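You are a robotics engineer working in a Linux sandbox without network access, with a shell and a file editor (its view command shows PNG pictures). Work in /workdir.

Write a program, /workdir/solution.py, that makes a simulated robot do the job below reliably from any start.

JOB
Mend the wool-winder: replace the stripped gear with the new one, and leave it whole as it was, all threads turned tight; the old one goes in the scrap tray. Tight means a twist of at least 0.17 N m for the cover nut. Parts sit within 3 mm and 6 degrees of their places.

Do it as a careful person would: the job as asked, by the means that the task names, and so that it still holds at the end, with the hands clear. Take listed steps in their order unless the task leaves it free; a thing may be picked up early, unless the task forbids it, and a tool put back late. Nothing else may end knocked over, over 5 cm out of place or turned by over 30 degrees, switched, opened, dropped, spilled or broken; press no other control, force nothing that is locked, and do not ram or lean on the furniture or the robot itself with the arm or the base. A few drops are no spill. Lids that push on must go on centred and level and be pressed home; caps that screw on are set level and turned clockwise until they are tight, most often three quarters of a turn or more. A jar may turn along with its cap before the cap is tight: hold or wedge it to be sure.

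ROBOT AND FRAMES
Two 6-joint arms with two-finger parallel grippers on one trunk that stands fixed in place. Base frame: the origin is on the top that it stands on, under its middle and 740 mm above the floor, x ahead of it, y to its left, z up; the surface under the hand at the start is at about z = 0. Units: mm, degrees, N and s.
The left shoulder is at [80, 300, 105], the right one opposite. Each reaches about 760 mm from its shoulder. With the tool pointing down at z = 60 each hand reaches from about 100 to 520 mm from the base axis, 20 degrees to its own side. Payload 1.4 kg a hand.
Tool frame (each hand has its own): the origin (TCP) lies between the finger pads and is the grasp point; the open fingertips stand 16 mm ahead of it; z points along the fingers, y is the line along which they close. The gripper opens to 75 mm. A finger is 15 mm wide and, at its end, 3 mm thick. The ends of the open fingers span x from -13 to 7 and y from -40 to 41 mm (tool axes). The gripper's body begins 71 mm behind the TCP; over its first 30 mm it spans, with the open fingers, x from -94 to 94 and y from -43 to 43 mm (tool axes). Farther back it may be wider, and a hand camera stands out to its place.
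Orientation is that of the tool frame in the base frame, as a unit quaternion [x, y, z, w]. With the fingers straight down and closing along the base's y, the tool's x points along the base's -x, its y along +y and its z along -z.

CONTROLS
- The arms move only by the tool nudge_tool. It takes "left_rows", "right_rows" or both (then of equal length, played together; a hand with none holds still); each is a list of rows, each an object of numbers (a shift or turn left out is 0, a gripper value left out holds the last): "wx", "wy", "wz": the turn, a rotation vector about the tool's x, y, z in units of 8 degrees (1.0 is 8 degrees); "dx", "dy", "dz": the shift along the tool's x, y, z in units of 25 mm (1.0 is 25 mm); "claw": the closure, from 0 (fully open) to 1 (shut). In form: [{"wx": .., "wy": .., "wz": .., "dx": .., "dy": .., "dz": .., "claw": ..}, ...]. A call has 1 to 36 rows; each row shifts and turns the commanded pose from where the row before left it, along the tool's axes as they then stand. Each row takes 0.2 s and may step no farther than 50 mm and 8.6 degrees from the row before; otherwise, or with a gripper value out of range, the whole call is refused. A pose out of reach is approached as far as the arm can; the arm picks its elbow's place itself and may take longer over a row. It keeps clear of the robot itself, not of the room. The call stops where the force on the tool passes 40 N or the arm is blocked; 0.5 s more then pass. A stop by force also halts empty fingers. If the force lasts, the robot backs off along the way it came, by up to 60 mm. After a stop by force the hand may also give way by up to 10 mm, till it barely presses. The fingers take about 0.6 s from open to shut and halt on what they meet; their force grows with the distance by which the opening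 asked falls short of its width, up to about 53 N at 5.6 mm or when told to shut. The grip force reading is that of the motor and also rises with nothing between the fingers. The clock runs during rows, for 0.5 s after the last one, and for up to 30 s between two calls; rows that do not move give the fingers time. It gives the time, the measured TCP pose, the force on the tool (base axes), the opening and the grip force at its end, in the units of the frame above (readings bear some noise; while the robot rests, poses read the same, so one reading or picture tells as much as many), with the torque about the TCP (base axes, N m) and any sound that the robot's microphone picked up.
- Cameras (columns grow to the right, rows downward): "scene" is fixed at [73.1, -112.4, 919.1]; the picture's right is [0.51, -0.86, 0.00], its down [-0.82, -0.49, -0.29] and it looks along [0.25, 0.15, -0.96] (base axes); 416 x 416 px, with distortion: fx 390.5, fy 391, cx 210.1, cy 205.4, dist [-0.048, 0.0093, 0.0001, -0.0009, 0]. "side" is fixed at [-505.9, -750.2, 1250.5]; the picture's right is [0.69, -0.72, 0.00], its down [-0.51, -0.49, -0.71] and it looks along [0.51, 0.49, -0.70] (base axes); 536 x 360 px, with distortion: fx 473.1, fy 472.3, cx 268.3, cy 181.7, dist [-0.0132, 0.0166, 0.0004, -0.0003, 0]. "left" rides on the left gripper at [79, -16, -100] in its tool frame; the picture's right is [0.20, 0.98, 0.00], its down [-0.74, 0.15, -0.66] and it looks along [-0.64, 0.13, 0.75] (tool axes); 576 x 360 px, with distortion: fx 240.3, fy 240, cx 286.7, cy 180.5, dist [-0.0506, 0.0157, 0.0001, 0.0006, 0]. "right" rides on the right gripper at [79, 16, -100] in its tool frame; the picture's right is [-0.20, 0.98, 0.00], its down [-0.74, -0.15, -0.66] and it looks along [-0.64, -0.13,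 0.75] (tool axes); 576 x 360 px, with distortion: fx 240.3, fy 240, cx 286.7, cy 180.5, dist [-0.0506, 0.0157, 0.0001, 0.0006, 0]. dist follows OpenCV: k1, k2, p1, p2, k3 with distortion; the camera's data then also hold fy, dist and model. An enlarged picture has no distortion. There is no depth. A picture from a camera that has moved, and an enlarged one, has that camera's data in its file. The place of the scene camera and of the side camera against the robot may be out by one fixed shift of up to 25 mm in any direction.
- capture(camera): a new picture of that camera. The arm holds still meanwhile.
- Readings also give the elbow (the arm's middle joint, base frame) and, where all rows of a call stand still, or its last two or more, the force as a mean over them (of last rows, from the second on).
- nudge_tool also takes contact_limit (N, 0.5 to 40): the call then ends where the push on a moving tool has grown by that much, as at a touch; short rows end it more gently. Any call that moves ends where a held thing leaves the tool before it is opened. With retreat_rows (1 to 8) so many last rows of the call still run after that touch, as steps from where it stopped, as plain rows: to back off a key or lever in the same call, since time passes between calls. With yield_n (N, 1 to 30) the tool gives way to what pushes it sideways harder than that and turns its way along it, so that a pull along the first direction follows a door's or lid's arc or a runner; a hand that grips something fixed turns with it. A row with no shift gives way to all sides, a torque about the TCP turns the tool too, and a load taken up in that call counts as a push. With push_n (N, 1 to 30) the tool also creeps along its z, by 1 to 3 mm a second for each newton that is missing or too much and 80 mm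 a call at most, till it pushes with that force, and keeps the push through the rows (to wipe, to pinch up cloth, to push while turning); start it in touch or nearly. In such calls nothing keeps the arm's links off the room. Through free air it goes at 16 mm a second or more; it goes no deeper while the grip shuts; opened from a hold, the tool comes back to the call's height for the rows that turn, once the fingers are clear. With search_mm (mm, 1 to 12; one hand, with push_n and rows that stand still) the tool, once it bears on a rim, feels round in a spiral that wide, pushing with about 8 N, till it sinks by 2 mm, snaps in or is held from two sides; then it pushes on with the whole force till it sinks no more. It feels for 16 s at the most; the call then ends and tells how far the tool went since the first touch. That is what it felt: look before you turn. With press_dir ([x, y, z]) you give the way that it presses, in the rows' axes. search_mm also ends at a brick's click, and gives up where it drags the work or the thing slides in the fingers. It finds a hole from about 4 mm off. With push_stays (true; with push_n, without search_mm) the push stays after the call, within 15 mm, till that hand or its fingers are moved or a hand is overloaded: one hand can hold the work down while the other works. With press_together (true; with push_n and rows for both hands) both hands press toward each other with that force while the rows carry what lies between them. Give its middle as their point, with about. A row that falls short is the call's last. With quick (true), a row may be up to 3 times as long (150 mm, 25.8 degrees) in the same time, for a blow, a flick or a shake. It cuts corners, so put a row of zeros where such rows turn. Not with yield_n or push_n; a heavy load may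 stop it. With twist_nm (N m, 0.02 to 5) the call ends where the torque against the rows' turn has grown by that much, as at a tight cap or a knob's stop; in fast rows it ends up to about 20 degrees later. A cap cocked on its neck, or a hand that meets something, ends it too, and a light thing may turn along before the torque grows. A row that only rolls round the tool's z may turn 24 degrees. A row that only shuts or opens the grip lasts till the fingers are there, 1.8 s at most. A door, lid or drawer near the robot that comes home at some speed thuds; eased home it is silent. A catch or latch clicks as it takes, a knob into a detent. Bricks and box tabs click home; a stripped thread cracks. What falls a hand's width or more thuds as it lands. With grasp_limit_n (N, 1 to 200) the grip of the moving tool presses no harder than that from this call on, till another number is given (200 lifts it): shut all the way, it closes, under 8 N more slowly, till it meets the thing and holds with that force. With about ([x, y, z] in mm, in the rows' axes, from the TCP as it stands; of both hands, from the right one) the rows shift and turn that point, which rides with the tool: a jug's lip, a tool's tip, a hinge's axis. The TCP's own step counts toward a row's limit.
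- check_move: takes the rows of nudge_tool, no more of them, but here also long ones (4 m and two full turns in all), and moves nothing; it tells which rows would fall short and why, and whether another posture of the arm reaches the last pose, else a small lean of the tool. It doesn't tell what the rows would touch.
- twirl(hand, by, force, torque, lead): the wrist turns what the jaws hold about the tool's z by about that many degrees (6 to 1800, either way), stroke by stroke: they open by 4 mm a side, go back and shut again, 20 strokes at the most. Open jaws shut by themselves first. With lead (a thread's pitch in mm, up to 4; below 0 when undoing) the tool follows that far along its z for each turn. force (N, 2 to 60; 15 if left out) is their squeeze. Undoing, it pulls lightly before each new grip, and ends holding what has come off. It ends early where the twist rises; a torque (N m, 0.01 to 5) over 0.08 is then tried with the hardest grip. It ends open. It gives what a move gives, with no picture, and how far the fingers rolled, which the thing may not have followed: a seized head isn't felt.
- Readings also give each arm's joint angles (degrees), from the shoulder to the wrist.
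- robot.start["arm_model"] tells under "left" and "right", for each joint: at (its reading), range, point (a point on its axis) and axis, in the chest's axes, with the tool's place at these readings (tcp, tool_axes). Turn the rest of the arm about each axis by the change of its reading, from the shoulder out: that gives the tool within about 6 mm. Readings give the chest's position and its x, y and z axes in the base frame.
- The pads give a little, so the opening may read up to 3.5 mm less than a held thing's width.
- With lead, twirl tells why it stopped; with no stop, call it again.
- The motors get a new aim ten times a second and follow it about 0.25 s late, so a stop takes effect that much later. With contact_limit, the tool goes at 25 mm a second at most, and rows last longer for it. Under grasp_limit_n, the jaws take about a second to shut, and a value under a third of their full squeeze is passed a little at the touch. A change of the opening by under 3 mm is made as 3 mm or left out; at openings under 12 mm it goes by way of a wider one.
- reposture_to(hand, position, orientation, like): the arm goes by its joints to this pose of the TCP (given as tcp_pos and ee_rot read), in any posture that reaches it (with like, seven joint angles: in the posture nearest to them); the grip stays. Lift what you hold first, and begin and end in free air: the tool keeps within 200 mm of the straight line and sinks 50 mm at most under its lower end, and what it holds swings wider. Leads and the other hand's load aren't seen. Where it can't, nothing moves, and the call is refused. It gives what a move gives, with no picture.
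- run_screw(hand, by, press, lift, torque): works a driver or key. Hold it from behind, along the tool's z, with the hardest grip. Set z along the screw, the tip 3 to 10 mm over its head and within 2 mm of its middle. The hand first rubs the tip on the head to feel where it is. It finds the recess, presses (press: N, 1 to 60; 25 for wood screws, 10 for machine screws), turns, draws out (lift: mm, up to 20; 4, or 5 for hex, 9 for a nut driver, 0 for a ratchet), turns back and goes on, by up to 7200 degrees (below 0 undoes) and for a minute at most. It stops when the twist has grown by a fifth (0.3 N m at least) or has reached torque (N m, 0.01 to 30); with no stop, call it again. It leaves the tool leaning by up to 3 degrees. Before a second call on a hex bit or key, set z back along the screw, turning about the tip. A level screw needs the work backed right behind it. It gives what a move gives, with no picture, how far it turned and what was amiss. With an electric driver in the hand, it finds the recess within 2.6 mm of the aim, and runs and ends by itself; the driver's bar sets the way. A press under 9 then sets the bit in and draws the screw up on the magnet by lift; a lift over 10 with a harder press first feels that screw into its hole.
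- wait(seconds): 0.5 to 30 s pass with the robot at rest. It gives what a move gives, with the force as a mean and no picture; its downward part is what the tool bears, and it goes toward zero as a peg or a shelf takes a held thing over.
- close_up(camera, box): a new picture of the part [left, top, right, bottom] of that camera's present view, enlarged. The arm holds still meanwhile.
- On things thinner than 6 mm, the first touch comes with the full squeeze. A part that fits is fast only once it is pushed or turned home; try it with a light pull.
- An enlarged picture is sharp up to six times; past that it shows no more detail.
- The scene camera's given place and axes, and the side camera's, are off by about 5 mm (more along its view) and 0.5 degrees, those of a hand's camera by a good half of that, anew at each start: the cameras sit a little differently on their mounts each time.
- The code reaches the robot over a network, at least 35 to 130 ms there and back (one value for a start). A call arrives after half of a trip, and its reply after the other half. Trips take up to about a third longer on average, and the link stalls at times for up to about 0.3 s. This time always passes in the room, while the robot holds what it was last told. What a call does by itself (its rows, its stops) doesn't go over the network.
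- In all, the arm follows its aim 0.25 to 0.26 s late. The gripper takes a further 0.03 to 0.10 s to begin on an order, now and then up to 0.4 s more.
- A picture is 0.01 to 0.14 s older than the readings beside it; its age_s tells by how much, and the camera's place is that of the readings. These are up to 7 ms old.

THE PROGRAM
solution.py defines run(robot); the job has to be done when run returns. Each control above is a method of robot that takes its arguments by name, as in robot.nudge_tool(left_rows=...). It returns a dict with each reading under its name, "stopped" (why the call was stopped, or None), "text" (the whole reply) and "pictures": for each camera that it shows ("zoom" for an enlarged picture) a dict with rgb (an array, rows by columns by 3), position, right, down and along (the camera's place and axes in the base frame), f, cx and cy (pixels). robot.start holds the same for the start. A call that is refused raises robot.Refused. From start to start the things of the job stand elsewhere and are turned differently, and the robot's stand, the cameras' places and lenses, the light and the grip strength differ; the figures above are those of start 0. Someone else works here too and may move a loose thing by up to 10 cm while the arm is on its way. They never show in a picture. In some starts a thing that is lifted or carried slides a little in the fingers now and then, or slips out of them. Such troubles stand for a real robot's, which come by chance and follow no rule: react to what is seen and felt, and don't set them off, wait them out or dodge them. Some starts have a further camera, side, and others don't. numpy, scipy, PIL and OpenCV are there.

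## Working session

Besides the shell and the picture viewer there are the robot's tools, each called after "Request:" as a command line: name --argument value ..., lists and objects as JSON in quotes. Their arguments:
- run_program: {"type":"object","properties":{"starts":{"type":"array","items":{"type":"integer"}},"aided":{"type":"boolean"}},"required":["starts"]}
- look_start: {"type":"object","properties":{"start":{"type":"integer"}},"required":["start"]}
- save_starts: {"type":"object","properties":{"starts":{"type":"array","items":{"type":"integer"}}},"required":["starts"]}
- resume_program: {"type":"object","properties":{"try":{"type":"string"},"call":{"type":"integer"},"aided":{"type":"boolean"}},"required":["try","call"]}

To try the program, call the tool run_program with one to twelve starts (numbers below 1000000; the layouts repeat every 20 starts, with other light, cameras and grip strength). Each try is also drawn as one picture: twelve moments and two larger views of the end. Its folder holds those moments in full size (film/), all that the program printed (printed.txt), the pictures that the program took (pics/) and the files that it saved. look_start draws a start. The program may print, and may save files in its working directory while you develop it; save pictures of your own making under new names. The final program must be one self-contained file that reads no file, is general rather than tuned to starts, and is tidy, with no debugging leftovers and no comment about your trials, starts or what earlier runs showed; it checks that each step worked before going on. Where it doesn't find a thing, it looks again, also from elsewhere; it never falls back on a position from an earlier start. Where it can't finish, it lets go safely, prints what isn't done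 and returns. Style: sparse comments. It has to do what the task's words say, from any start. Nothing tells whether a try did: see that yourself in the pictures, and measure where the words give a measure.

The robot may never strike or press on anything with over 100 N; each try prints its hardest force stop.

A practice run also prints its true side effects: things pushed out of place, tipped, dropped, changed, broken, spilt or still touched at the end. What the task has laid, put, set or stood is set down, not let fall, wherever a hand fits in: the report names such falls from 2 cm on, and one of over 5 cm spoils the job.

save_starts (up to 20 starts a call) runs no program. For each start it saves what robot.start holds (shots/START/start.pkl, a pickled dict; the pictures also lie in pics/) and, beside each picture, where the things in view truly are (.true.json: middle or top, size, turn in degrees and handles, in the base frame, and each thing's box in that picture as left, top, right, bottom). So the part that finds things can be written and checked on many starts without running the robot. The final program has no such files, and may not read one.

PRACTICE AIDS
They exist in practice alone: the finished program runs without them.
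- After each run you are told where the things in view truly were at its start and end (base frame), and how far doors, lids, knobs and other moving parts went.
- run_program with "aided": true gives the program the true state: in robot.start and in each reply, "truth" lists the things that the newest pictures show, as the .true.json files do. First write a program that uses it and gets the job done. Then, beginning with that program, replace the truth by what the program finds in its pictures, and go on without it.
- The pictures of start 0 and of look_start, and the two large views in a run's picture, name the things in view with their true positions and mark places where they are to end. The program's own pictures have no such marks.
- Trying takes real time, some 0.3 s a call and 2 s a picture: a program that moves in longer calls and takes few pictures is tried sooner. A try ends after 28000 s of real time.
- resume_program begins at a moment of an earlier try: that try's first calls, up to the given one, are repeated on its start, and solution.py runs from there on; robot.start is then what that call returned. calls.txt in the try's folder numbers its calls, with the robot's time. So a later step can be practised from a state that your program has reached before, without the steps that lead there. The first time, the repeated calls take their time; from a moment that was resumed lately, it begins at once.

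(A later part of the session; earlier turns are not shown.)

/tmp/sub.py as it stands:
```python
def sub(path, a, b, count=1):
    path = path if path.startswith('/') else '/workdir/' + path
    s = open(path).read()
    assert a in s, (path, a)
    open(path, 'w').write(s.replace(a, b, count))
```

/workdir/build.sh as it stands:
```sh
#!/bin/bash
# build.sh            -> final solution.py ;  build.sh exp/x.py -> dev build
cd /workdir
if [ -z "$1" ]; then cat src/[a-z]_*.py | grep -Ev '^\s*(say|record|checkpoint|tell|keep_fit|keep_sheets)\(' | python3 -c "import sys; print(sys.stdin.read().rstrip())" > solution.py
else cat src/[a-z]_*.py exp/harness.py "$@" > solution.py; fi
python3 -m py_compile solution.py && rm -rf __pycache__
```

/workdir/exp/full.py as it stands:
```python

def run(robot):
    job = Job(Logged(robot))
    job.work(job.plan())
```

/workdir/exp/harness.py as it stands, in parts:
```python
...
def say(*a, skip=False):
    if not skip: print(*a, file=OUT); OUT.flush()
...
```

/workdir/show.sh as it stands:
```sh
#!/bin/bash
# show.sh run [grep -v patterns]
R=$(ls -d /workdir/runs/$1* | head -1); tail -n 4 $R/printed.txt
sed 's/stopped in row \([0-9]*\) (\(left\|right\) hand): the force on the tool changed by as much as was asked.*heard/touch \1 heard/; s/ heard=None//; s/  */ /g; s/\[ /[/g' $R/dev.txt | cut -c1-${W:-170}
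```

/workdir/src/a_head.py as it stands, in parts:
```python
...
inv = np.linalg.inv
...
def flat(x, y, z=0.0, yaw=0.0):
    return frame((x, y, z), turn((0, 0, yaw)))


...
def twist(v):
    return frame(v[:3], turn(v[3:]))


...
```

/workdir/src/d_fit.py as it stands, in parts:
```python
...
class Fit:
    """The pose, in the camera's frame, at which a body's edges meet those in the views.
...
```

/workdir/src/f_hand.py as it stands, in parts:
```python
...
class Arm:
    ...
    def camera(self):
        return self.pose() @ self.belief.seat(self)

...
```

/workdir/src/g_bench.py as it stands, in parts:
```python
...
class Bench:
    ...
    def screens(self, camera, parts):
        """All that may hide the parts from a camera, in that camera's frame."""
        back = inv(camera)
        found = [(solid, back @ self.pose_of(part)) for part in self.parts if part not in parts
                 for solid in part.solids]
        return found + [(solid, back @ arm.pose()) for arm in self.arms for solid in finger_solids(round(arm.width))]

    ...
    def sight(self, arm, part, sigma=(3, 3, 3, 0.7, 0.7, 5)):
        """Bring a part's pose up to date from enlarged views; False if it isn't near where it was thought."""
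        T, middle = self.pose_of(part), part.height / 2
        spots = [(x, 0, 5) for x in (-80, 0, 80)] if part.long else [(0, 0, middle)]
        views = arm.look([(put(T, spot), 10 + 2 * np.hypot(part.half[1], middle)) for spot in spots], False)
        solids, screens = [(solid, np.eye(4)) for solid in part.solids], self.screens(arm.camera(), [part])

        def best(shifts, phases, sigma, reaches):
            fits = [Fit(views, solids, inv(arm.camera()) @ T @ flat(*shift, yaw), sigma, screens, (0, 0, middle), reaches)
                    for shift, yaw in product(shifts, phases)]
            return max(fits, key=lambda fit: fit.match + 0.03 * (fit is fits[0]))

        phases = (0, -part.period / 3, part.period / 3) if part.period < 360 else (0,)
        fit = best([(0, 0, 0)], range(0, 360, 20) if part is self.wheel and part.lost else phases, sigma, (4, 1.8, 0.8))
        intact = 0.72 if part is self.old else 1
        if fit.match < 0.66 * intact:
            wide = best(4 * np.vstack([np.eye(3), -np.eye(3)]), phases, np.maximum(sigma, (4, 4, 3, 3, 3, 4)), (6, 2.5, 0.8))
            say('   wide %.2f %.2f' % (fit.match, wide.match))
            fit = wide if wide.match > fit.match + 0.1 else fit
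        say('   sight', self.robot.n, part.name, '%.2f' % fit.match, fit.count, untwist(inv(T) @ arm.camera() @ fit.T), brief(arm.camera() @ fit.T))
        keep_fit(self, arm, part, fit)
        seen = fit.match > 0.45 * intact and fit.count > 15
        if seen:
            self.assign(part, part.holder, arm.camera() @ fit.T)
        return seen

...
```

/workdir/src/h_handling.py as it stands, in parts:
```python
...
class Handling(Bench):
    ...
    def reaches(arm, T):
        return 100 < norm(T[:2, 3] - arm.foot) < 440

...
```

View /workdir/pics/m.png

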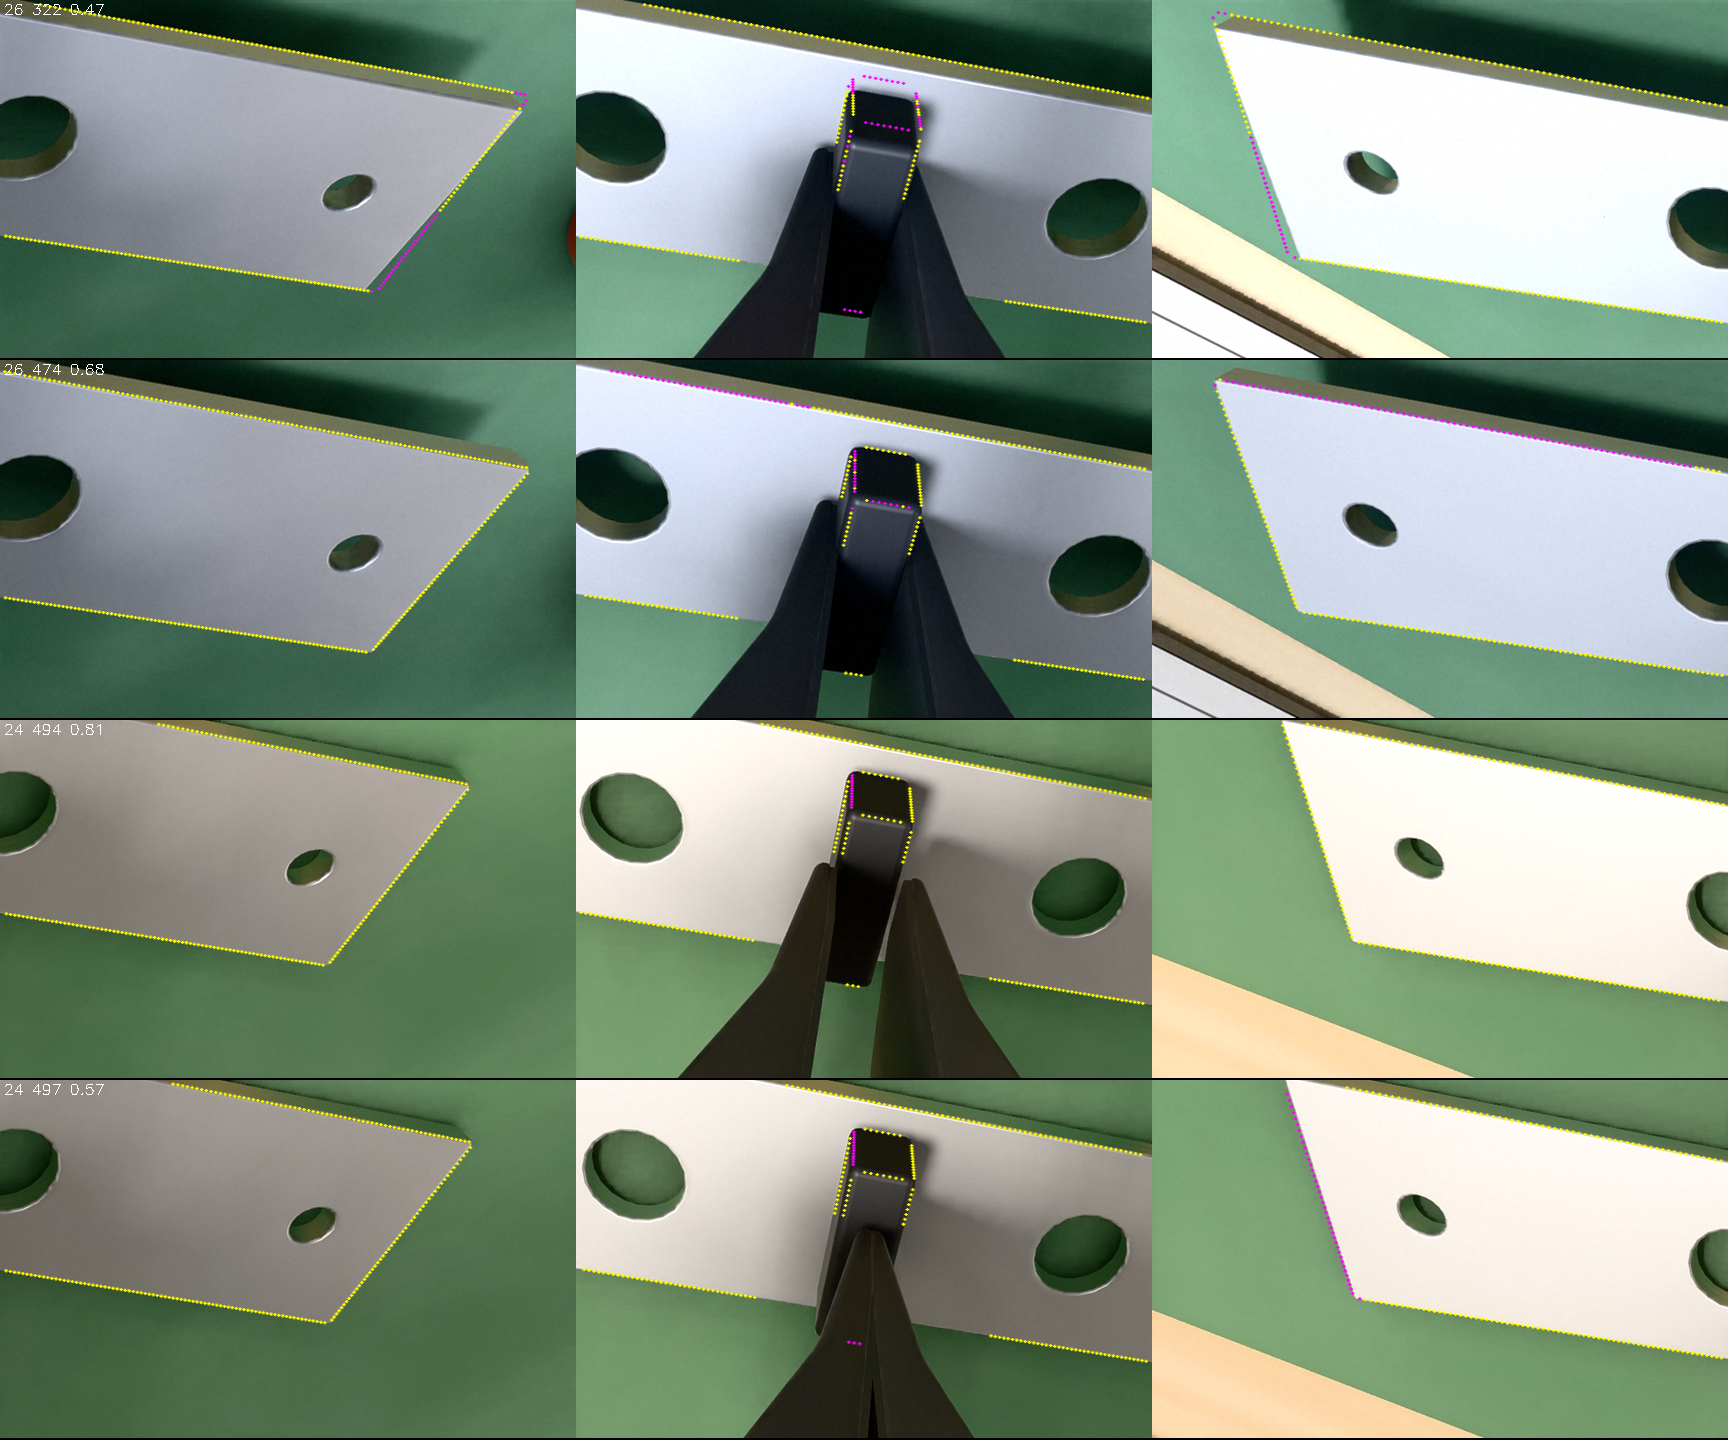

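```bash
cd /workdir; cat > /tmp/ed3.py <<'EOF'
exec(open('/tmp/sub.py').read())
G='src/g_bench.py'
s=open('/workdir/'+G).read()
i=s.index('        def best(shifts, phases'); j=s.index("        say('   sight'")
s=s[:i]+'''        intact, phases = 0.72 if part is self.old else 1, [0]
        if part.period < 360:
            phases += [-part.period / 3, part.period / 3]
        elif part is self.wheel and part.lost:
            phases = range(0, 360, 20)

        def best(offsets, sigma, reaches):
            guesses = [inv(arm.camera()) @ T @ twist(v) @ flat(0, 0, 0, yaw) for v, yaw in product(offsets, phases)]
            fits = [Fit(views, solids, guess, sigma, screens, (0, 0, middle), reaches) for guess in guesses]
            return max(fits, key=lambda fit: fit.match + 0.03 * (fit is fits[0]))

        fit = best(np.zeros((1, 6)), sigma, (4, 1.8, 0.8))
        if fit.match < 0.66 * intact:
            offsets = 4 * np.vstack([np.eye(6)[:4], -np.eye(6)[:4]])
            wide = best(offsets, np.maximum(sigma, (4, 4, 3, 3, 3, 4)), (6, 2.5, 0.8))
            say('   wide %.2f %.2f' % (fit.match, wide.match))
            fit = wide if wide.match > fit.match + 0.1 else fit
'''+s[j:]
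s=s.replace("screens(arm.camera(), [part])\n\n        intact","screens(arm.camera(), [part])\n        intact")
open('/workdir/'+G,'w').write(s)
EOF
python3 /tmp/ed3.py; sed -n '/def sight(self/,/return seen/p' src/g_bench.py; python3 /tmp/os1.py cover 014_start26 | grep -v nut; ./build.sh exp/full.py
```

```text
    def sight(self, arm, part, sigma=(3, 3, 3, 0.7, 0.7, 5)):
        """Bring a part's pose up to date from enlarged views; False if it isn't near where it was thought."""
        T, middle = self.pose_of(part), part.height / 2
        spots = [(x, 0, 5) for x in (-80, 0, 80)] if part.long else [(0, 0, middle)]
        views = arm.look([(put(T, spot), 10 + 2 * np.hypot(part.half[1], middle)) for spot in spots], False)
        solids, screens = [(solid, np.eye(4)) for solid in part.solids], self.screens(arm.camera(), [part])
        intact, phases = 0.72 if part is self.old else 1, [0]
        if part.period < 360:
            phases += [-part.period / 3, part.period / 3]
        elif part is self.wheel and part.lost:
            phases = range(0, 360, 20)

        def best(offsets, sigma, reaches):
            guesses = [inv(arm.camera()) @ T @ twist(v) @ flat(0, 0, 0, yaw) for v, yaw in product(offsets, phases)]
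            fits = [Fit(views, solids, guess, sigma, screens, (0, 0, middle), reaches) for guess in guesses]
            return max(fits, key=lambda fit: fit.match + 0.03 * (fit is fits[0]))

        fit = best(np.zeros((1, 6)), sigma, (4, 1.8, 0.8))
        if fit.match < 0.66 * intact:
            offsets = 4 * np.vstack([np.eye(6)[:4], -np.eye(6)[:4]])
            wide = best(offsets, np.maximum(sigma, (4, 4, 3, 3, 3, 4)), (6, 2.5, 0.8))
            say('   wide %.2f %.2f' % (fit.match, wide.match))
            fit = wide if wide.match > fit.match + 0.1 else fit
        say('   sight', self.robot.n, part.name, '%.2f' % fit.match, fit.count, untwist(inv(T) @ arm.camera() @ fit.T), brief(arm.camera() @ fit.T))
        keep_fit(self, arm, part, fit)
        seen = fit.match > 0.45 * intact and fit.count > 15
        if seen:
            self.assign(part, part.holder, arm.camera() @ fit.T)
        return seen
26 318 cover left old 0.83 new 0.83 682  [-0. -0.  0.  0. -0. -0.] 0.2s
26 322 cover left old 0.48 new 0.47 681 wide [-0.  -0.1  0.2 -0.2 -0.  -0. ] 1.9s
26 330 cover None old 0.80 new 0.80 736  [ 0. -0. -0.  0.  0.  0.] 0.2s
26 458 cover None old 0.84 new 0.84 561  [ 0.  0. -0.  0. -0. -0.] 0.2s
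26 463 cover None old 0.79 new 0.80 755  [-0.  0. -0. -0. -0. -0.] 0.2s
26 474 cover left old 0.49 new 0.68 681 wide [-0.2  1.3 -0.5 -4.7 -0.1 -0.1] 1.9s
26 486 cover left old 0.63 new 0.80 677 wide [-0.1  0.1  0.  -0.5 -0.1 -0.1] 1.9s
26 498 cover left old 0.83 new 0.83 676  [-0. -0.  0.  0. -0. -0.] 0.2s
26 510 cover left old 0.82 new 0.82 677  [ 0. -0. -0.  0.  0.  0.] 0.2s
26 520 cover winder old 0.83 new 0.82 753  [ 0.  0. -0.  0.  0.  0.] 0.2s
```

```bash
cd /workdir; cat > /tmp/ed4.py <<'EOF'
exec(open('/tmp/sub.py').read())
G='src/g_bench.py'
sub(G,'''            fits = [Fit(views, solids, guess, sigma, screens, (0, 0, middle), reaches) for guess in guesses]
''','''            fits = [Fit(views, solids, guess, sigma, screens, (0, 0, middle), reaches[first:])
                    for guess, first in product(guesses, range(1 + part.long))]
''')
EOF
python3 /tmp/ed4.py; python3 /tmp/os1.py cover 014_start26 | grep -v nut; ./build.sh exp/full.py
```

```text
26 318 cover left old 0.83 new 0.83 682  [-0. -0.  0.  0. -0. -0.] 0.3s
26 322 cover left old 0.48 new 0.81 681  [-0.2  1.4 -0.6 -4.8 -0.1 -0.1] 0.3s
26 330 cover None old 0.80 new 0.80 736  [ 0. -0. -0.  0.  0.  0.] 0.3s
26 458 cover None old 0.84 new 0.84 561  [ 0.  0. -0.  0. -0. -0.] 0.3s
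26 463 cover None old 0.79 new 0.80 755  [-0.  0. -0. -0. -0. -0.] 0.3s
26 474 cover left old 0.49 new 0.81 683  [-0.2  1.4 -0.6 -4.9 -0.1 -0.1] 0.3s
26 486 cover left old 0.63 new 0.80 677 wide [-0.1  0.1  0.  -0.5 -0.1 -0.1] 3.0s
26 498 cover left old 0.83 new 0.83 676  [-0. -0.  0.  0. -0. -0.] 0.3s
26 510 cover left old 0.82 new 0.82 677  [ 0. -0. -0.  0.  0.  0.] 0.3s
26 520 cover winder old 0.83 new 0.82 753  [ 0.  0. -0.  0.  0.  0.] 0.3s
```

Request:
run_program --starts '[21,22,23,25,27,39,30,31,32,33,35,36]' --aided true

```text
start 21: the program ran to its end; ended at 1424 s after 919 calls; force stops 0; side effects: none; picture: runs/015_start21/film.png
truly, at the start (base frame, mm): winder base middle [296.0, 213.0, 52.0], turned -125.0 degrees; gear cover middle [304.0, 225.0, 48.0], turned -125.0 degrees; drive gear middle [326.0, 256.0, 38.0], turned -125.0 degrees; new gear middle [249.0, -6.0, 15.0], turned 44.0 degrees; spindle gear middle [282.0, 194.0, 38.0], turned -114.0 degrees; cover nut middle [357.0, 300.0, 53.0], turned -125.0 degrees; cover nut middle [252.0, 151.0, 53.0], turned -125.0 degrees; hand wheel middle [326.0, 256.0, 65.0], turned -125.0 degrees; winding cone middle [282.0, 194.0, 84.0], turned -114.0 degrees; stripped gear middle [300.0, 219.0, 29.0], turned -118.0 degrees; scrap top [363.0, -159.0, 10.0], turned -91.0 degrees; scrap tray middle [363.0, -159.0, 17.0], turned -91.0 degrees; project board middle [310.0, 137.0, 3.0], turned -91.0 degrees; winder leaflet middle [580.0, 126.0, 133.0], turned -90.0 degrees; project board middle [520.0, 130.0, -207.0], turned -90.0 degrees
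truly, at the end (base frame, mm): winder base middle [297.0, 214.0, 52.0], turned -126.0 degrees; gear cover middle [305.0, 226.0, 48.0], turned -127.0 degrees; drive gear middle [327.0, 256.0, 38.0], turned -126.0 degrees; new gear middle [301.0, 220.0, 29.0], turned 167.0 degrees; spindle gear middle [283.0, 195.0, 38.0], turned -116.0 degrees; cover nut middle [360.0, 299.0, 53.0], turned 99.0 degrees; cover nut middle [252.0, 153.0, 53.0], turned 31.0 degrees; hand wheel middle [327.0, 256.0, 65.0], turned -125.0 degrees; winding cone middle [283.0, 195.0, 84.0], turned -115.0 degrees; stripped gear middle [364.0, -159.0, 19.0], turned 134.0 degrees; scrap top [363.0, -159.0, 10.0], turned -91.0 degrees; scrap tray middle [363.0, -159.0, 17.0], turned -91.0 degrees; project board middle [310.0, 138.0, 3.0], turned -91.0 degrees

start 22: the program ran to its end; ended at 1571 s after 1062 calls; force stops 0; side effects: none; picture: runs/015_start22/film.png
truly, at the start (base frame, mm): winder base middle [298.0, 108.0, 52.0], turned -100.0 degrees; gear cover middle [301.0, 122.0, 48.0], turned -100.0 degrees; drive gear middle [307.0, 159.0, 38.0], turned -100.0 degrees; new gear middle [248.0, -284.0, 15.0], turned 46.0 degrees; cover nut middle [317.0, 212.0, 53.0], turned -100.0 degrees; cover nut middle [285.0, 33.0, 53.0], turned -100.0 degrees; hand wheel middle [307.0, 159.0, 65.0], turned -100.0 degrees; winding cone middle [294.0, 85.0, 84.0], turned -89.0 degrees; stripped gear middle [299.0, 115.0, 29.0], turned -93.0 degrees; scrap top [196.0, -122.0, 10.0], turned 112.0 degrees; winder leaflet middle [583.0, -78.0, 133.0], turned -89.0 degrees; scrap tray middle [196.0, -122.0, 17.0], turned 112.0 degrees; project board middle [317.0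, -46.0, 3.0], turned -91.0 degrees
truly, at the end (base frame, mm): winder base middle [297.0, 108.0, 52.0], turned -101.0 degrees; gear cover middle [299.0, 123.0, 48.0], turned -101.0 degrees; drive gear middle [307.0, 160.0, 38.0], turned -101.0 degrees; new gear middle [298.0, 115.0, 29.0], turned 57.0 degrees; cover nut middle [317.0, 212.0, 53.0], turned 109.0 degrees; cover nut middle [283.0, 34.0, 53.0], turned 133.0 degrees; hand wheel middle [307.0, 160.0, 65.0], turned -98.0 degrees; winding cone middle [292.0, 86.0, 84.0], turned -90.0 degrees; stripped gear middle [197.0, -122.0, 19.0], turned -45.0 degrees; scrap top [196.0, -122.0, 10.0], turned 112.0 degrees; scrap tray middle [196.0, -122.0, 17.0], turned 112.0 degrees
Setback: the fingers have missed the stripped gear

start 23: the program ran to its end; ended at 1755 s after 1123 calls; force stops 0; side effects: none; picture: runs/015_start23/film.png
truly, at the start (base frame, mm): winder base middle [302.0, 102.0, 52.0], turned -87.0 degrees; gear cover middle [302.0, 117.0, 48.0], turned -87.0 degrees; drive gear middle [300.0, 153.0, 38.0], turned -87.0 degrees; new gear middle [227.0, -291.0, 15.0], turned -127.0 degrees; cover nut middle [297.0, 207.0, 53.0], turned -87.0 degrees; cover nut middle [306.0, 26.0, 53.0], turned -87.0 degrees; hand wheel middle [300.0, 153.0, 65.0], turned -87.0 degrees; winding cone middle [303.0, 79.0, 84.0], turned -76.0 degrees; stripped gear middle [302.0, 109.0, 29.0], turned -80.0 degrees; scrap top [237.0, -188.0, 10.0], turned 21.0 degrees; scrap tray middle [237.0, -188.0, 17.0], turned 21.0 degrees; winder leaflet middle [586.0, 65.0, 133.0], turned -90.0 degrees; project board middle [303.0, -25.0, 3.0], turned -92.0 degrees
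truly, at the end (base frame, mm): winder base middle [301.0, 102.0, 52.0], turned -87.0 degrees; gear cover middle [299.0, 118.0, 48.0], turned -87.0 degrees; drive gear middle [298.0, 154.0, 38.0], turned -87.0 degrees; new gear middle [300.0, 109.0, 29.0], turned -94.0 degrees; cover nut middle [296.0, 208.0, 53.0], turned 146.0 degrees; cover nut middle [304.0, 26.0, 53.0], turned 162.0 degrees; hand wheel middle [298.0, 154.0, 65.0], turned -85.0 degrees; winding cone middle [301.0, 80.0, 84.0], turned -76.0 degrees; stripped gear middle [237.0, -189.0, 19.0], turned -75.0 degrees; scrap top [237.0, -188.0, 10.0], turned 21.0 degrees; scrap tray middle [237.0, -188.0, 17.0], turned 21.0 degrees
Setback: the fingers have missed the stripped gear

start 25: the program ran to its end; ended at 1988 s after 1366 calls; force stops 0; side effects: none; picture: runs/015_start25/film.png
truly, at the start (base frame, mm): winder base middle [249.0, 110.0, 52.0], turned -73.0 degrees; gear cover middle [245.0, 125.0, 48.0], turned -73.0 degrees; drive gear middle [234.0, 160.0, 38.0], turned -73.0 degrees; new gear middle [202.0, -89.0, 15.0], turned 99.0 degrees; cover nut middle [218.0, 212.0, 53.0], turned -73.0 degrees; cover nut middle [271.0, 38.0, 53.0], turned -73.0 degrees; hand wheel middle [234.0, 160.0, 65.0], turned -73.0 degrees; winding cone middle [256.0, 88.0, 84.0], turned -62.0 degrees; stripped gear middle [247.0, 117.0, 29.0], turned -66.0 degrees; scrap top [330.0, -229.0, 10.0], turned -90.0 degrees; scrap tray middle [330.0, -229.0, 17.0], turned -90.0 degrees; winder leaflet middle [534.0, 131.0, 133.0], turned -90.0 degrees; project board middle [270.0, 66.0, 3.0], turned -90.0 degrees
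truly, at the end (base frame, mm): winder base middle [248.0, 111.0, 52.0], turned -73.0 degrees; gear cover middle [244.0, 125.0, 48.0], turned -72.0 degrees; drive gear middle [233.0, 160.0, 38.0], turned -73.0 degrees; new gear middle [247.0, 118.0, 29.0], turned 85.0 degrees; spindle gear middle [255.0, 88.0, 38.0], turned -62.0 degrees; cover nut middle [217.0, 212.0, 53.0], turned 150.0 degrees; cover nut middle [271.0, 38.0, 53.0], turned -38.0 degrees; hand wheel middle [233.0, 160.0, 65.0], turned -70.0 degrees; winding cone middle [239.0, 347.0, 44.0], turned -94.0 degrees; stripped gear middle [331.0, -231.0, 19.0], turned -119.0 degrees; scrap top [330.0, -229.0, 10.0], turned -90.0 degrees; scrap tray middle [330.0, -229.0, 17.0], turned -90.0 degrees
Setback: the cover nut does not come off
Setback: the fingers have missed the stripped gear
Setback: the cone has slipped out
Setback: the hands have no room at the cone
Setback: the hands have no room at the cone
Setback: the hands have no room at the cone
Setback: the hands have no room at the cone
Setback: the hands have no room at the cone
Setback: the hands have no room at the cone
Setback: the hands have no room at the cone
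Not done: press the cone on

start 27: the program crashed; ended at 915 s after 567 calls; force stops 0; side effects: none; picture: runs/015_start27/film.png
truly, at the start (base frame, mm): winder base middle [228.0, 22.0, 52.0], turned -87.0 degrees; gear cover middle [228.0, 37.0, 48.0], turned -87.0 degrees; drive gear middle [226.0, 74.0, 38.0], turned -87.0 degrees; new gear middle [176.0, -272.0, 15.0], turned -119.0 degrees; cover nut middle [224.0, 128.0, 53.0], turned -87.0 degrees; cover nut middle [232.0, -54.0, 53.0], turned -87.0 degrees; hand wheel middle [226.0, 74.0, 65.0], turned -87.0 degrees; winding cone middle [229.0, -1.0, 84.0], turned -76.0 degrees; stripped gear middle [228.0, 29.0, 29.0], turned -80.0 degrees; scrap top [204.0, -367.0, 10.0], turned 92.0 degrees; winder leaflet middle [579.0, -178.0, 133.0], turned -89.0 degrees; scrap tray middle [204.0, -367.0, 17.0], turned 92.0 degrees; project board middle [300.0, -122.0, 3.0], turned -86.0 degrees
truly, at the end (base frame, mm): winder base middle [226.0, 21.0, 52.0], turned -88.0 degrees; gear cover middle [312.0, 35.0, 16.0], turned -88.0 degrees; drive gear middle [224.0, 73.0, 38.0], turned -88.0 degrees; new gear middle [176.0, -272.0, 15.0], turned -119.0 degrees; spindle gear middle [227.0, -2.0, 38.0], turned -78.0 degrees; cover nut middle [305.0, 192.0, 15.0], turned -9.0 degrees; cover nut middle [465.0, -20.0, 12.0], turned 17.0 degrees; hand wheel middle [242.0, 296.0, 19.0], turned -87.0 degrees; winding cone middle [211.0, 198.0, 44.0], turned -76.0 degrees; stripped gear middle [384.0, 39.0, 15.0], turned -101.0 degrees; scrap top [204.0, -367.0, 10.0], turned 92.0 degrees; scrap tray middle [204.0, -367.0, 17.0], turned 92.0 degrees; project board middle [300.0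, -122.0, 3.0], turned -86.0 degrees; winder leaflet middle [579.0, -178.0, 133.0], turned -89.0 degrees
n.py:512: RuntimeWarning: Mean of empty slice.
  return spots[np.nonzero(near)[1]].mean(0), np.array(yaws)[np.nonzero(near)[0]].mean(), scores[i, j]
  ret = um.true_divide(
  ret = ret.dtype.type(ret / rcount)
solution.py:507: RuntimeWarning: invalid value encountered in cast
  u, v = np.moveaxis(np.clip(np.round(uv), 0, view.size - 1).astype(int), 2, 0)
Traceback (most recent call last):
  File "solution.py", line 2065, in run
    job.work(job.plan())
    ~~~~~~~~^^^^^^^^^^^^
  File "solution.py", line 1982, in work
    while steps and self.attempt(steps[0][1], steps[0][2:], self.recover):
                    ~~~~~~~~~~~~^^^^^^^^^^^^^^^^^^^^^^^^^^^^^^^^^^^^^^^^^
  File "solution.py", line 1956, in attempt
    remedy()
    ~~~~~~^^
  File "solution.py", line 1601, in recover
    self.find_winder()
    ~~~~~~~~~~~~~~~~^^
  File "solution.py", line 1465, in find_winder
    if self.sight_winder(arm, afresh):
       ~~~~~~~~~~~~~~~~~^^^^^^^^^^^^^
  File "solution.py", line 1049, in sight_winder
    self.look_round(arm, view)
    ~~~~~~~~~~~~~~~^^^^^^^^^^^
  File "solution.py", line 1105, in look_round
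    and self.marks_near(arm, part, view, 8)[1] < 0.2):
        ~~~~~~~~~~~~~~~^^^^^^^^^^^^^^^^^^^^
  File "solution.py", line 1085, in marks_near
    return search(view, arm.camera(), part.marks, BOARD_TOP * self.on_board(part.T[:3, 3]), part.T[:2, 3],
  File "solution.py", line 516, in search
    spot, yaw, score = best(spot[:2], (1.5 * step, 1.5 * step), fine, step / 3)
                       ~~~~^^^^^^^^^^^^^^^^^^^^^^^^^^^^^^^^^^^^^^^^^^^^^^^^^^^^
  File "solution.py", line 508, in best
    score *= np.where(view.inside(uv), np.abs(maps[look][v, u] - (not wanted)), 0.4).mean(1)
                                              ~~~~~~~~~~^^^^^^
IndexError: index -9223372036854775808 is out of bounds for axis 0 with size 360

start 39: the program ran to its end; ended at 1699 s after 1183 calls; force stops 0; side effects: none; picture: runs/015_start39/film.png
truly, at the start (base frame, mm): winder base middle [332.0, 29.0, 52.0], turned -93.0 degrees; gear cover middle [333.0, 44.0, 48.0], turned -93.0 degrees; drive gear middle [335.0, 80.0, 38.0], turned -93.0 degrees; new gear middle [320.0, -195.0, 15.0], turned -105.0 degrees; spindle gear middle [330.0, 6.0, 38.0], turned -82.0 degrees; cover nut middle [338.0, 134.0, 53.0], turned -93.0 degrees; cover nut middle [327.0, -47.0, 53.0], turned -93.0 degrees; hand wheel middle [335.0, 80.0, 65.0], turned -93.0 degrees; winding cone middle [330.0, 6.0, 84.0], turned -82.0 degrees; stripped gear middle [332.0, 36.0, 29.0], turned -86.0 degrees; scrap top [173.0, 7.0, 10.0], turned 86.0 degrees; winder leaflet middle [583.0, 106.0, 133.0], turned -89.0 degrees; project board middle [316.0, 55.0, 3.0], turned -89.0 degrees; scrap tray middle [172.0, 7.0, 17.0], turned 86.0 degrees
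truly, at the end (base frame, mm): winder base middle [334.0, 29.0, 52.0], turned -94.0 degrees; gear cover middle [335.0, 44.0, 48.0], turned -94.0 degrees; drive gear middle [337.0, 81.0, 38.0], turned -93.0 degrees; new gear middle [334.0, 36.0, 29.0], turned -100.0 degrees; spindle gear middle [332.0, 6.0, 38.0], turned -84.0 degrees; cover nut middle [341.0, 135.0, 53.0], turned 119.0 degrees; cover nut middle [329.0, -47.0, 53.0], turned 152.0 degrees; hand wheel middle [337.0, 81.0, 65.0], turned -91.0 degrees; winding cone middle [332.0, 6.0, 84.0], turned -82.0 degrees; stripped gear middle [173.0, 7.0, 18.0], turned -46.0 degrees; scrap top [173.0, 7.0, 10.0], turned 86.0 degrees

start 30: the program crashed; ended at 1054 s after 640 calls; force stops 0; side effects: none; picture: runs/015_start30/film.png
truly, at the start (base frame, mm): winder base middle [305.0, 126.0, 52.0], turned -58.0 degrees; gear cover middle [297.0, 138.0, 48.0], turned -58.0 degrees; drive gear middle [277.0, 170.0, 38.0], turned -58.0 degrees; new gear middle [233.0, -146.0, 15.0], turned -19.0 degrees; spindle gear middle [317.0, 106.0, 38.0], turned -47.0 degrees; cover nut middle [249.0, 216.0, 53.0], turned -58.0 degrees; cover nut middle [344.0, 61.0, 53.0], turned -58.0 degrees; hand wheel middle [277.0, 170.0, 65.0], turned -58.0 degrees; winding cone middle [317.0, 106.0, 84.0], turned -47.0 degrees; stripped gear middle [301.0, 132.0, 29.0], turned -51.0 degrees; scrap top [354.0, -224.0, 10.0], turned -92.0 degrees; scrap tray middle [354.0, -224.0, 17.0], turned -92.0 degrees; project board middle [303.0, 72.0, 3.0], turned -92.0 degrees; winder leaflet middle [580.0, -51.0, 133.0], turned -90.0 degrees
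truly, at the end (base frame, mm): winder base middle [304.0, 126.0, 52.0], turned -58.0 degrees; gear cover middle [296.0, 381.0, 16.0], turned 17.0 degrees; drive gear middle [277.0, 170.0, 38.0], turned -58.0 degrees; new gear middle [233.0, -146.0, 15.0], turned -19.0 degrees; spindle gear middle [316.0, 107.0, 38.0], turned -48.0 degrees; cover nut middle [225.0, 296.0, 15.0], turned 78.0 degrees; cover nut middle [308.0, 311.0, 15.0], turned 103.0 degrees; hand wheel middle [354.0, 253.0, 25.0], turned -53.0 degrees; winding cone middle [221.0, 60.0, 44.0], turned -48.0 degrees; stripped gear middle [301.0, 132.0, 29.0], turned -50.0 degrees; scrap top [354.0, -224.0, 10.0], turned -92.0 degrees; project board middle [303.0, 72.0, 3.0], turned -92.0 degrees; scrap tray middle [354.0, -224.0, 17.0], turned -92.0 degrees; winder leaflet middle [580.0, -51.0, 133.0], turned -90.0 degrees
n.py:512: RuntimeWarning: Mean of empty slice.
  return spots[np.nonzero(near)[1]].mean(0), np.array(yaws)[np.nonzero(near)[0]].mean(), scores[i, j]
  ret = um.true_divide(
  ret = ret.dtype.type(ret / rcount)
solution.py:507: RuntimeWarning: invalid value encountered in cast
  u, v = np.moveaxis(np.clip(np.round(uv), 0, view.size - 1).astype(int), 2, 0)
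Traceback (most recent call last):
  File "solution.py", line 2065, in run
    job.work(job.plan())
    ~~~~~~~~^^^^^^^^^^^^
  File "solution.py", line 1982, in work
    while steps and self.attempt(steps[0][1], steps[0][2:], self.recover):
                    ~~~~~~~~~~~~^^^^^^^^^^^^^^^^^^^^^^^^^^^^^^^^^^^^^^^^^
  File "solution.py", line 1956, in attempt
    remedy()
    ~~~~~~^^
  File "solution.py", line 1601, in recover
    self.find_winder()
    ~~~~~~~~~~~~~~~~^^
  File "solution.py", line 1465, in find_winder
    if self.sight_winder(arm, afresh):
       ~~~~~~~~~~~~~~~~~^^^^^^^^^^^^^
  File "solution.py", line 1049, in sight_winder
    self.look_round(arm, view)
    ~~~~~~~~~~~~~~~^^^^^^^^^^^
  File "solution.py", line 1105, in look_round
    and self.marks_near(arm, part, view, 8)[1] < 0.2):
        ~~~~~~~~~~~~~~~^^^^^^^^^^^^^^^^^^^^
  File "solution.py", line 1085, in marks_near
    return search(view, arm.camera(), part.marks, BOARD_TOP * self.on_board(part.T[:3, 3]), part.T[:2, 3],
  File "solution.py", line 516, in search
    spot, yaw, score = best(spot[:2], (1.5 * step, 1.5 * step), fine, step / 3)
                       ~~~~^^^^^^^^^^^^^^^^^^^^^^^^^^^^^^^^^^^^^^^^^^^^^^^^^^^^
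  File "solution.py", line 508, in best
    score *= np.where(view.inside(uv), np.abs(maps[look][v, u] - (not wanted)), 0.4).mean(1)
                                              ~~~~~~~~~~^^^^^^
IndexError: index -9223372036854775808 is out of bounds for axis 0 with size 360

start 31: the program ran to its end; ended at 1527 s after 1040 calls; force stops 0; side effects: none; picture: runs/015_start31/film.png
truly, at the start (base frame, mm): winder base middle [290.0, 166.0, 52.0], turned -124.0 degrees; gear cover middle [298.0, 178.0, 48.0], turned -124.0 degrees; drive gear middle [319.0, 209.0, 38.0], turned -124.0 degrees; new gear middle [211.0, -205.0, 15.0], turned -8.0 degrees; cover nut middle [350.0, 254.0, 53.0], turned -124.0 degrees; cover nut middle [247.0, 103.0, 53.0], turned -124.0 degrees; hand wheel middle [319.0, 209.0, 65.0], turned -124.0 degrees; winding cone middle [277.0, 147.0, 84.0], turned -113.0 degrees; scrap top [324.0, -255.0, 10.0], turned -153.0 degrees; scrap tray middle [324.0, -255.0, 17.0], turned -153.0 degrees; project board middle [305.0, -29.0, 3.0], turned -89.0 degrees; winder leaflet middle [574.0, -26.0, 133.0], turned -90.0 degrees
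truly, at the end (base frame, mm): winder base middle [291.0, 168.0, 52.0], turned -125.0 degrees; gear cover middle [299.0, 180.0, 48.0], turned -125.0 degrees; drive gear middle [321.0, 210.0, 38.0], turned -125.0 degrees; new gear middle [295.0, 174.0, 29.0], turned 137.0 degrees; cover nut middle [352.0, 255.0, 53.0], turned 107.0 degrees; cover nut middle [248.0, 106.0, 53.0], turned 122.0 degrees; hand wheel middle [321.0, 210.0, 65.0], turned -124.0 degrees; winding cone middle [278.0, 149.0, 84.0], turned -112.0 degrees; stripped gear middle [326.0, -256.0, 19.0], turned 103.0 degrees; scrap top [324.0, -255.0, 10.0], turned -153.0 degrees; scrap tray middle [324.0, -255.0, 17.0], turned -153.0 degrees
Setback: the winder is not where it was
Setback: the hand wheel is not where it was

start 32: the program ran to its end; ended at 1637 s after 1112 calls; force stops 0; side effects: none; picture: runs/015_start32/film.png
truly, at the start (base frame, mm): winder base middle [334.0, 187.0, 52.0], turned -90.0 degrees; gear cover middle [334.0, 202.0, 48.0], turned -90.0 degrees; drive gear middle [334.0, 239.0, 38.0], turned -90.0 degrees; new gear middle [186.0, -96.0, 15.0], turned -55.0 degrees; cover nut middle [333.0, 293.0, 53.0], turned -90.0 degrees; cover nut middle [335.0, 111.0, 53.0], turned -90.0 degrees; hand wheel middle [334.0, 239.0, 65.0], turned -90.0 degrees; winding cone middle [334.0, 164.0, 84.0], turned -78.0 degrees; scrap top [352.0, -218.0, 10.0], turned -89.0 degrees; scrap tray middle [352.0, -218.0, 17.0], turned -89.0 degrees; winder leaflet middle [572.0, 159.0, 133.0], turned -86.0 degrees; project board middle [285.0, 75.0, 3.0], turned -89.0 degrees
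truly, at the end (base frame, mm): winder base middle [332.0, 189.0, 52.0], turned -90.0 degrees; gear cover middle [331.0, 203.0, 48.0], turned -90.0 degrees; drive gear middle [332.0, 240.0, 38.0], turned -90.0 degrees; new gear middle [331.0, 196.0, 29.0], turned -67.0 degrees; cover nut middle [331.0, 295.0, 53.0], turned 91.0 degrees; cover nut middle [332.0, 113.0, 53.0], turned -159.0 degrees; hand wheel middle [332.0, 240.0, 65.0], turned -88.0 degrees; winding cone middle [332.0, 166.0, 84.0], turned -79.0 degrees; stripped gear middle [353.0, -220.0, 19.0], turned -105.0 degrees; scrap top [352.0, -218.0, 10.0], turned -89.0 degrees; scrap tray middle [352.0, -218.0, 17.0], turned -89.0 degrees; project board middle [285.0, 76.0, 3.0], turned -89.0 degrees
Setback: the fingers have missed the stripped gear

start 33: the program ran to its end; ended at 1575 s after 1077 calls; force stops 0; side effects: none; picture: runs/015_start33/film.png
truly, at the start (base frame, mm): winder base middle [221.0, 203.0, 52.0], turned -92.0 degrees; gear cover middle [221.0, 218.0, 48.0], turned -92.0 degrees; drive gear middle [222.0, 255.0, 38.0], turned -92.0 degrees; new gear middle [198.0, 12.0, 15.0], turned 102.0 degrees; cover nut middle [224.0, 309.0, 53.0], turned -92.0 degrees; cover nut middle [218.0, 127.0, 53.0], turned -92.0 degrees; hand wheel middle [222.0, 255.0, 65.0], turned -92.0 degrees; winding cone middle [220.0, 180.0, 84.0], turned -81.0 degrees; scrap top [373.0, -257.0, 10.0], turned -86.0 degrees; scrap tray middle [373.0, -257.0, 17.0], turned -86.0 degrees; winder leaflet middle [580.0, 80.0, 133.0], turned -90.0 degrees; project board middle [291.0, 33.0, 3.0], turned -86.0 degrees
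truly, at the end (base frame, mm): winder base middle [220.0, 205.0, 52.0], turned -92.0 degrees; gear cover middle [220.0, 219.0, 48.0], turned -93.0 degrees; drive gear middle [221.0, 257.0, 38.0], turned -92.0 degrees; new gear middle [220.0, 212.0, 29.0], turned -115.0 degrees; cover nut middle [224.0, 310.0, 53.0], turned 121.0 degrees; cover nut middle [216.0, 129.0, 53.0], turned 152.0 degrees; hand wheel middle [221.0, 257.0, 65.0], turned -90.0 degrees; winding cone middle [218.0, 182.0, 84.0], turned -81.0 degrees; stripped gear middle [377.0, -257.0, 19.0], turned -90.0 degrees; scrap top [373.0, -257.0, 10.0], turned -86.0 degrees; scrap tray middle [373.0, -257.0, 17.0], turned -86.0 degrees
Setback: the fingers have missed the stripped gear
Setback: the fingers have missed the stripped gear

start 35: the program ran to its end; ended at 903 s after 555 calls; force stops 0; side effects: none; picture: runs/015_start35/film.png
truly, at the start (base frame, mm): winder base middle [224.0, 164.0, 52.0], turned -79.0 degrees; gear cover middle [221.0, 179.0, 48.0], turned -79.0 degrees; drive gear middle [214.0, 215.0, 38.0], turned -79.0 degrees; new gear middle [228.0, -285.0, 15.0], turned -98.0 degrees; cover nut middle [204.0, 268.0, 53.0], turned -79.0 degrees; cover nut middle [238.0, 89.0, 53.0], turned -79.0 degrees; hand wheel middle [214.0, 215.0, 65.0], turned -79.0 degrees; winding cone middle [228.0, 141.0, 84.0], turned -68.0 degrees; stripped gear middle [223.0, 171.0, 29.0], turned -72.0 degrees; scrap top [371.0, -324.0, 10.0], turned -87.0 degrees; scrap tray middle [371.0, -324.0, 17.0], turned -87.0 degrees; winder leaflet middle [576.0, -132.0, 133.0], turned -87.0 degrees; project board middle [296.0, -32.0, 3.0], turned -87.0 degrees
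truly, at the end (base frame, mm): winder base middle [229.0, 159.0, 52.0], turned -81.0 degrees; gear cover middle [227.0, 174.0, 48.0], turned -81.0 degrees; drive gear middle [220.0, 210.0, 38.0], turned -81.0 degrees; new gear middle [228.0, -285.0, 15.0], turned -98.0 degrees; spindle gear middle [232.0, 136.0, 38.0], turned -70.0 degrees; cover nut middle [112.0, 388.0, 12.0], turned -146.0 degrees; cover nut middle [241.0, 84.0, 53.0], turned -80.0 degrees; hand wheel middle [216.0, 397.0, 19.0], turned -79.0 degrees; winding cone middle [351.0, -6.0, 44.0], turned -68.0 degrees; stripped gear middle [228.0, 166.0, 29.0], turned -73.0 degrees; scrap top [371.0, -324.0, 10.0], turned -87.0 degrees; scrap tray middle [371.0, -324.0, 17.0], turned -87.0 degrees
Setback: the fingers have missed the cover nut
Setback: the fingers have missed the cover nut
Setback: the cover nut is caught
Setback: the cover nut is caught
Setback: the cover nut is caught
Setback: the cover nut is caught
Setback: the cover nut is caught
Setback: the hand does not get down to the cover nut
Not done: undo a cover nut; undo a cover nut; take the cover off; take the stripped gear out; put it in the scrap tray; fit the new gear; put the cover on; screw a cover nut tight; screw a cover nut tight; press the hand wheel on; press the cone on

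start 36: the program ran to its end; ended at 1141 s after 671 calls; force stops 0; side effects: none; picture: runs/015_start36/film.png
truly, at the start (base frame, mm): winder base middle [320.0, 130.0, 52.0], turned -67.0 degrees; gear cover middle [314.0, 144.0, 48.0], turned -67.0 degrees; drive gear middle [299.0, 178.0, 38.0], turned -67.0 degrees; new gear middle [211.0, -48.0, 15.0], turned -113.0 degrees; spindle gear middle [329.0, 109.0, 38.0], turned -55.0 degrees; cover nut middle [278.0, 227.0, 53.0], turned -67.0 degrees; cover nut middle [350.0, 60.0, 53.0], turned -67.0 degrees; hand wheel middle [299.0, 178.0, 65.0], turned -67.0 degrees; winding cone middle [329.0, 109.0, 84.0], turned -55.0 degrees; stripped gear middle [317.0, 136.0, 29.0], turned -59.0 degrees; scrap top [247.0, -243.0, 10.0], turned 85.0 degrees; scrap tray middle [247.0, -243.0, 17.0], turned 85.0 degrees; winder leaflet middle [580.0, 80.0, 133.0], turned -90.0 degrees; project board middle [298.0, 46.0, 3.0], turned -85.0 degrees
truly, at the end (base frame, mm): winder base middle [320.0, 133.0, 52.0], turned -65.0 degrees; gear cover middle [314.0, 147.0, 49.0], turned -65.0 degrees; drive gear middle [299.0, 181.0, 38.0], turned -65.0 degrees; new gear middle [211.0, -48.0, 15.0], turned -113.0 degrees; spindle gear middle [330.0, 112.0, 38.0], turned -54.0 degrees; cover nut middle [375.0, 242.0, 15.0], turned -11.0 degrees; cover nut middle [460.0, 66.0, 12.0], turned -96.0 degrees; hand wheel middle [346.0, 323.0, 25.0], turned -67.0 degrees; winding cone middle [250.0, 339.0, 44.0], turned -56.0 degrees; stripped gear middle [318.0, 139.0, 29.0], turned -58.0 degrees; scrap top [247.0, -243.0, 10.0], turned 85.0 degrees; scrap tray middle [247.0, -243.0, 17.0],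 turned 85.0 degrees
Setback: the fingers have missed the cover nut
Setback: the hands have no room at the cover nut
Setback: the hands have no room at the cover nut
Setback: the hands have no room at the cover nut
Setback: the hands have no room at the cover nut
Setback: the hands have no room at the cover nut
Setback: the hands have no room at the cover nut
Setback: the hands have no room at the cover nut
Not done: undo a cover nut; take the cover off; take the stripped gear out; put it in the scrap tray; fit the new gear; put the cover on; screw a cover nut tight; screw a cover nut tight; press the hand wheel on; press the cone on
```

```bash
cd /workdir; for r in 22 23 32 33; do echo "#### $r"; W=150 ./show.sh 015_start$r | grep -B7 -A3 "SETBACK" | head -24; done
```

```text
#### 22
 truth cover nut [407.0, 175.0, 15.0] -53.0 0 [6.0, 24.0]
 truth cover nut [270.0, -63.0, 15.0] -17.0 0 [6.0, 24.0]
== checkpoint 438 lift_off t=746
===== lift_off stripped gear n 438 t 746 10:54:28
 winder left 0.70 670 [0.51 -0.22 0.04 -0.28 -0.11 -0.15] play [0.19 0.25 -0.09] (309.2 108.7 0.0 yaw -99.9 tilt 0.0)
 at grasp [-0.39 0.05 0.66 0.19 0.19 -0.12] [-1.2 1.5 -0.1]
 width 33.5
SETBACK the fingers have missed the stripped gear
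 truth winder base [298.0, 107.0, 52.0] -100.0 0 [6.0, 97.0]
 truth stripped gear [299.0, 114.0, 29.0] -91.0 0 [20.0, 38.0]
== checkpoint 447 setback t=758
#### 23
 truth cover nut [396.0, 206.0, 15.0] -11.0 0 [6.0, 24.0]
 truth cover nut [404.0, 95.0, 15.0] -6.0 0 [6.0, 24.0]
== checkpoint 515 lift_off t=919
===== lift_off stripped gear n 515 t 919 11:04:13
 winder left 0.75 662 [0.14 -0.03 -0.2 0.07 -0.27 0.22] play [0.05 0.04 0.08] (308.1 102.4 0.0 yaw -87.1 tilt 0.0)
 at grasp [-0.36 -0.04 0.15 -0.01 -0.16 -0.07] [0.2 -0.5 0. ]
 width 33.6
SETBACK the fingers have missed the stripped gear
 truth winder base [302.0, 102.0, 52.0] -87.0 0 [6.0, 97.0]
 truth stripped gear [302.0, 109.0, 29.0] -79.0 0 [20.0, 38.0]
== checkpoint 524 setback t=931
#### 32
 truth cover nut [243.0, 325.0, 15.0] -34.0 0 [6.0, 24.0]
 truth cover nut [337.0, 4.0, 15.0] 82.0 0 [6.0, 24.0]
== checkpoint 489 lift_off t=813
===== lift_off stripped gear n 489 t 813 10:58:30
 winder left 0.74 655 [-0.46 0.6 0.14 -0.69 -0.14 0.13] play [-0.27 -0.17 -0.22] (332.2 187.7 0.0 yaw -89.5 tilt 0.0)
 at grasp [0.18 -0.73 1.61 -0.14 0.08 0.03] [0.1 -0.6 0.5]
 width 33.5
SETBACK the fingers have missed the stripped gear
 truth winder base [335.0, 189.0, 52.0] -89.0 0 [6.0, 97.0]
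 truth stripped gear [334.0, 195.0, 29.0] -80.0 0 [20.0, 38.0]
== checkpoint 502 setback t=828
#### 33
 truth cover nut [292.0, 368.0, 15.0] 26.0 0 [6.0, 24.0]
 truth cover nut [382.0, 159.0, 15.0] 1.0 0 [6.0, 24.0]
== checkpoint 436 lift_off t=739
===== lift_off stripped gear n 436 t 739 10:54:38
 winder left 0.72 683 [0.14 0.57 -0.26 -0.08 -0.11 -0.12] play [-0.4 0.03 0.13] (227.4 198.9 0.0 yaw -92.7 tilt 0.0)
 at grasp [-0.09 -0.1 0.56 0.14 0.16 0.04] [-1.1 1.4 -0.8]
 width 33.5
SETBACK the fingers have missed the stripped gear
 truth winder base [221.0, 204.0, 52.0] -92.0 0 [6.0, 97.0]
 truth stripped gear [221.0, 211.0, 29.0] -83.0 0 [20.0, 38.0]
== checkpoint 445 setback t=751
--
 winder left 0.62 1141 [1.27 -0.44 -0.36 0.41 0.36 0.11] play [0.48 1.09 0.19] (227.3 198.9 0.0 yaw -92.7 tilt 0.0)
 wide 0.47 0.47
 sight 460 stripped gear 0.47 27 [-0.95 1.3 -2.24 1.25 0.81 0.92] (228.9 207.1 19.8 yaw -84.3 tilt 1.5)
===== lift_off stripped gear n 460 t 765 10:55:36
 winder left 0.64 703 [1.61 0.07 -0.45 0.12 0.02 -0.08] play [0.07 1.09 0.27] (227.3 198.9 0.0 yaw -92.7 tilt 0.0)
 at grasp [-0.31 0.03 0.24 0.16 0.18 -0.3 ] [-1.4 0.1 -0.1]
 width 33.5
SETBACK the fingers have missed the stripped gear
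 truth winder base [221.0, 204.0, 52.0] -92.0 0 [6.0, 97.0]
 truth stripped gear [221.0, 211.0, 29.0] -82.0 1 [20.0, 38.0]
== checkpoint 470 setback t=781
```

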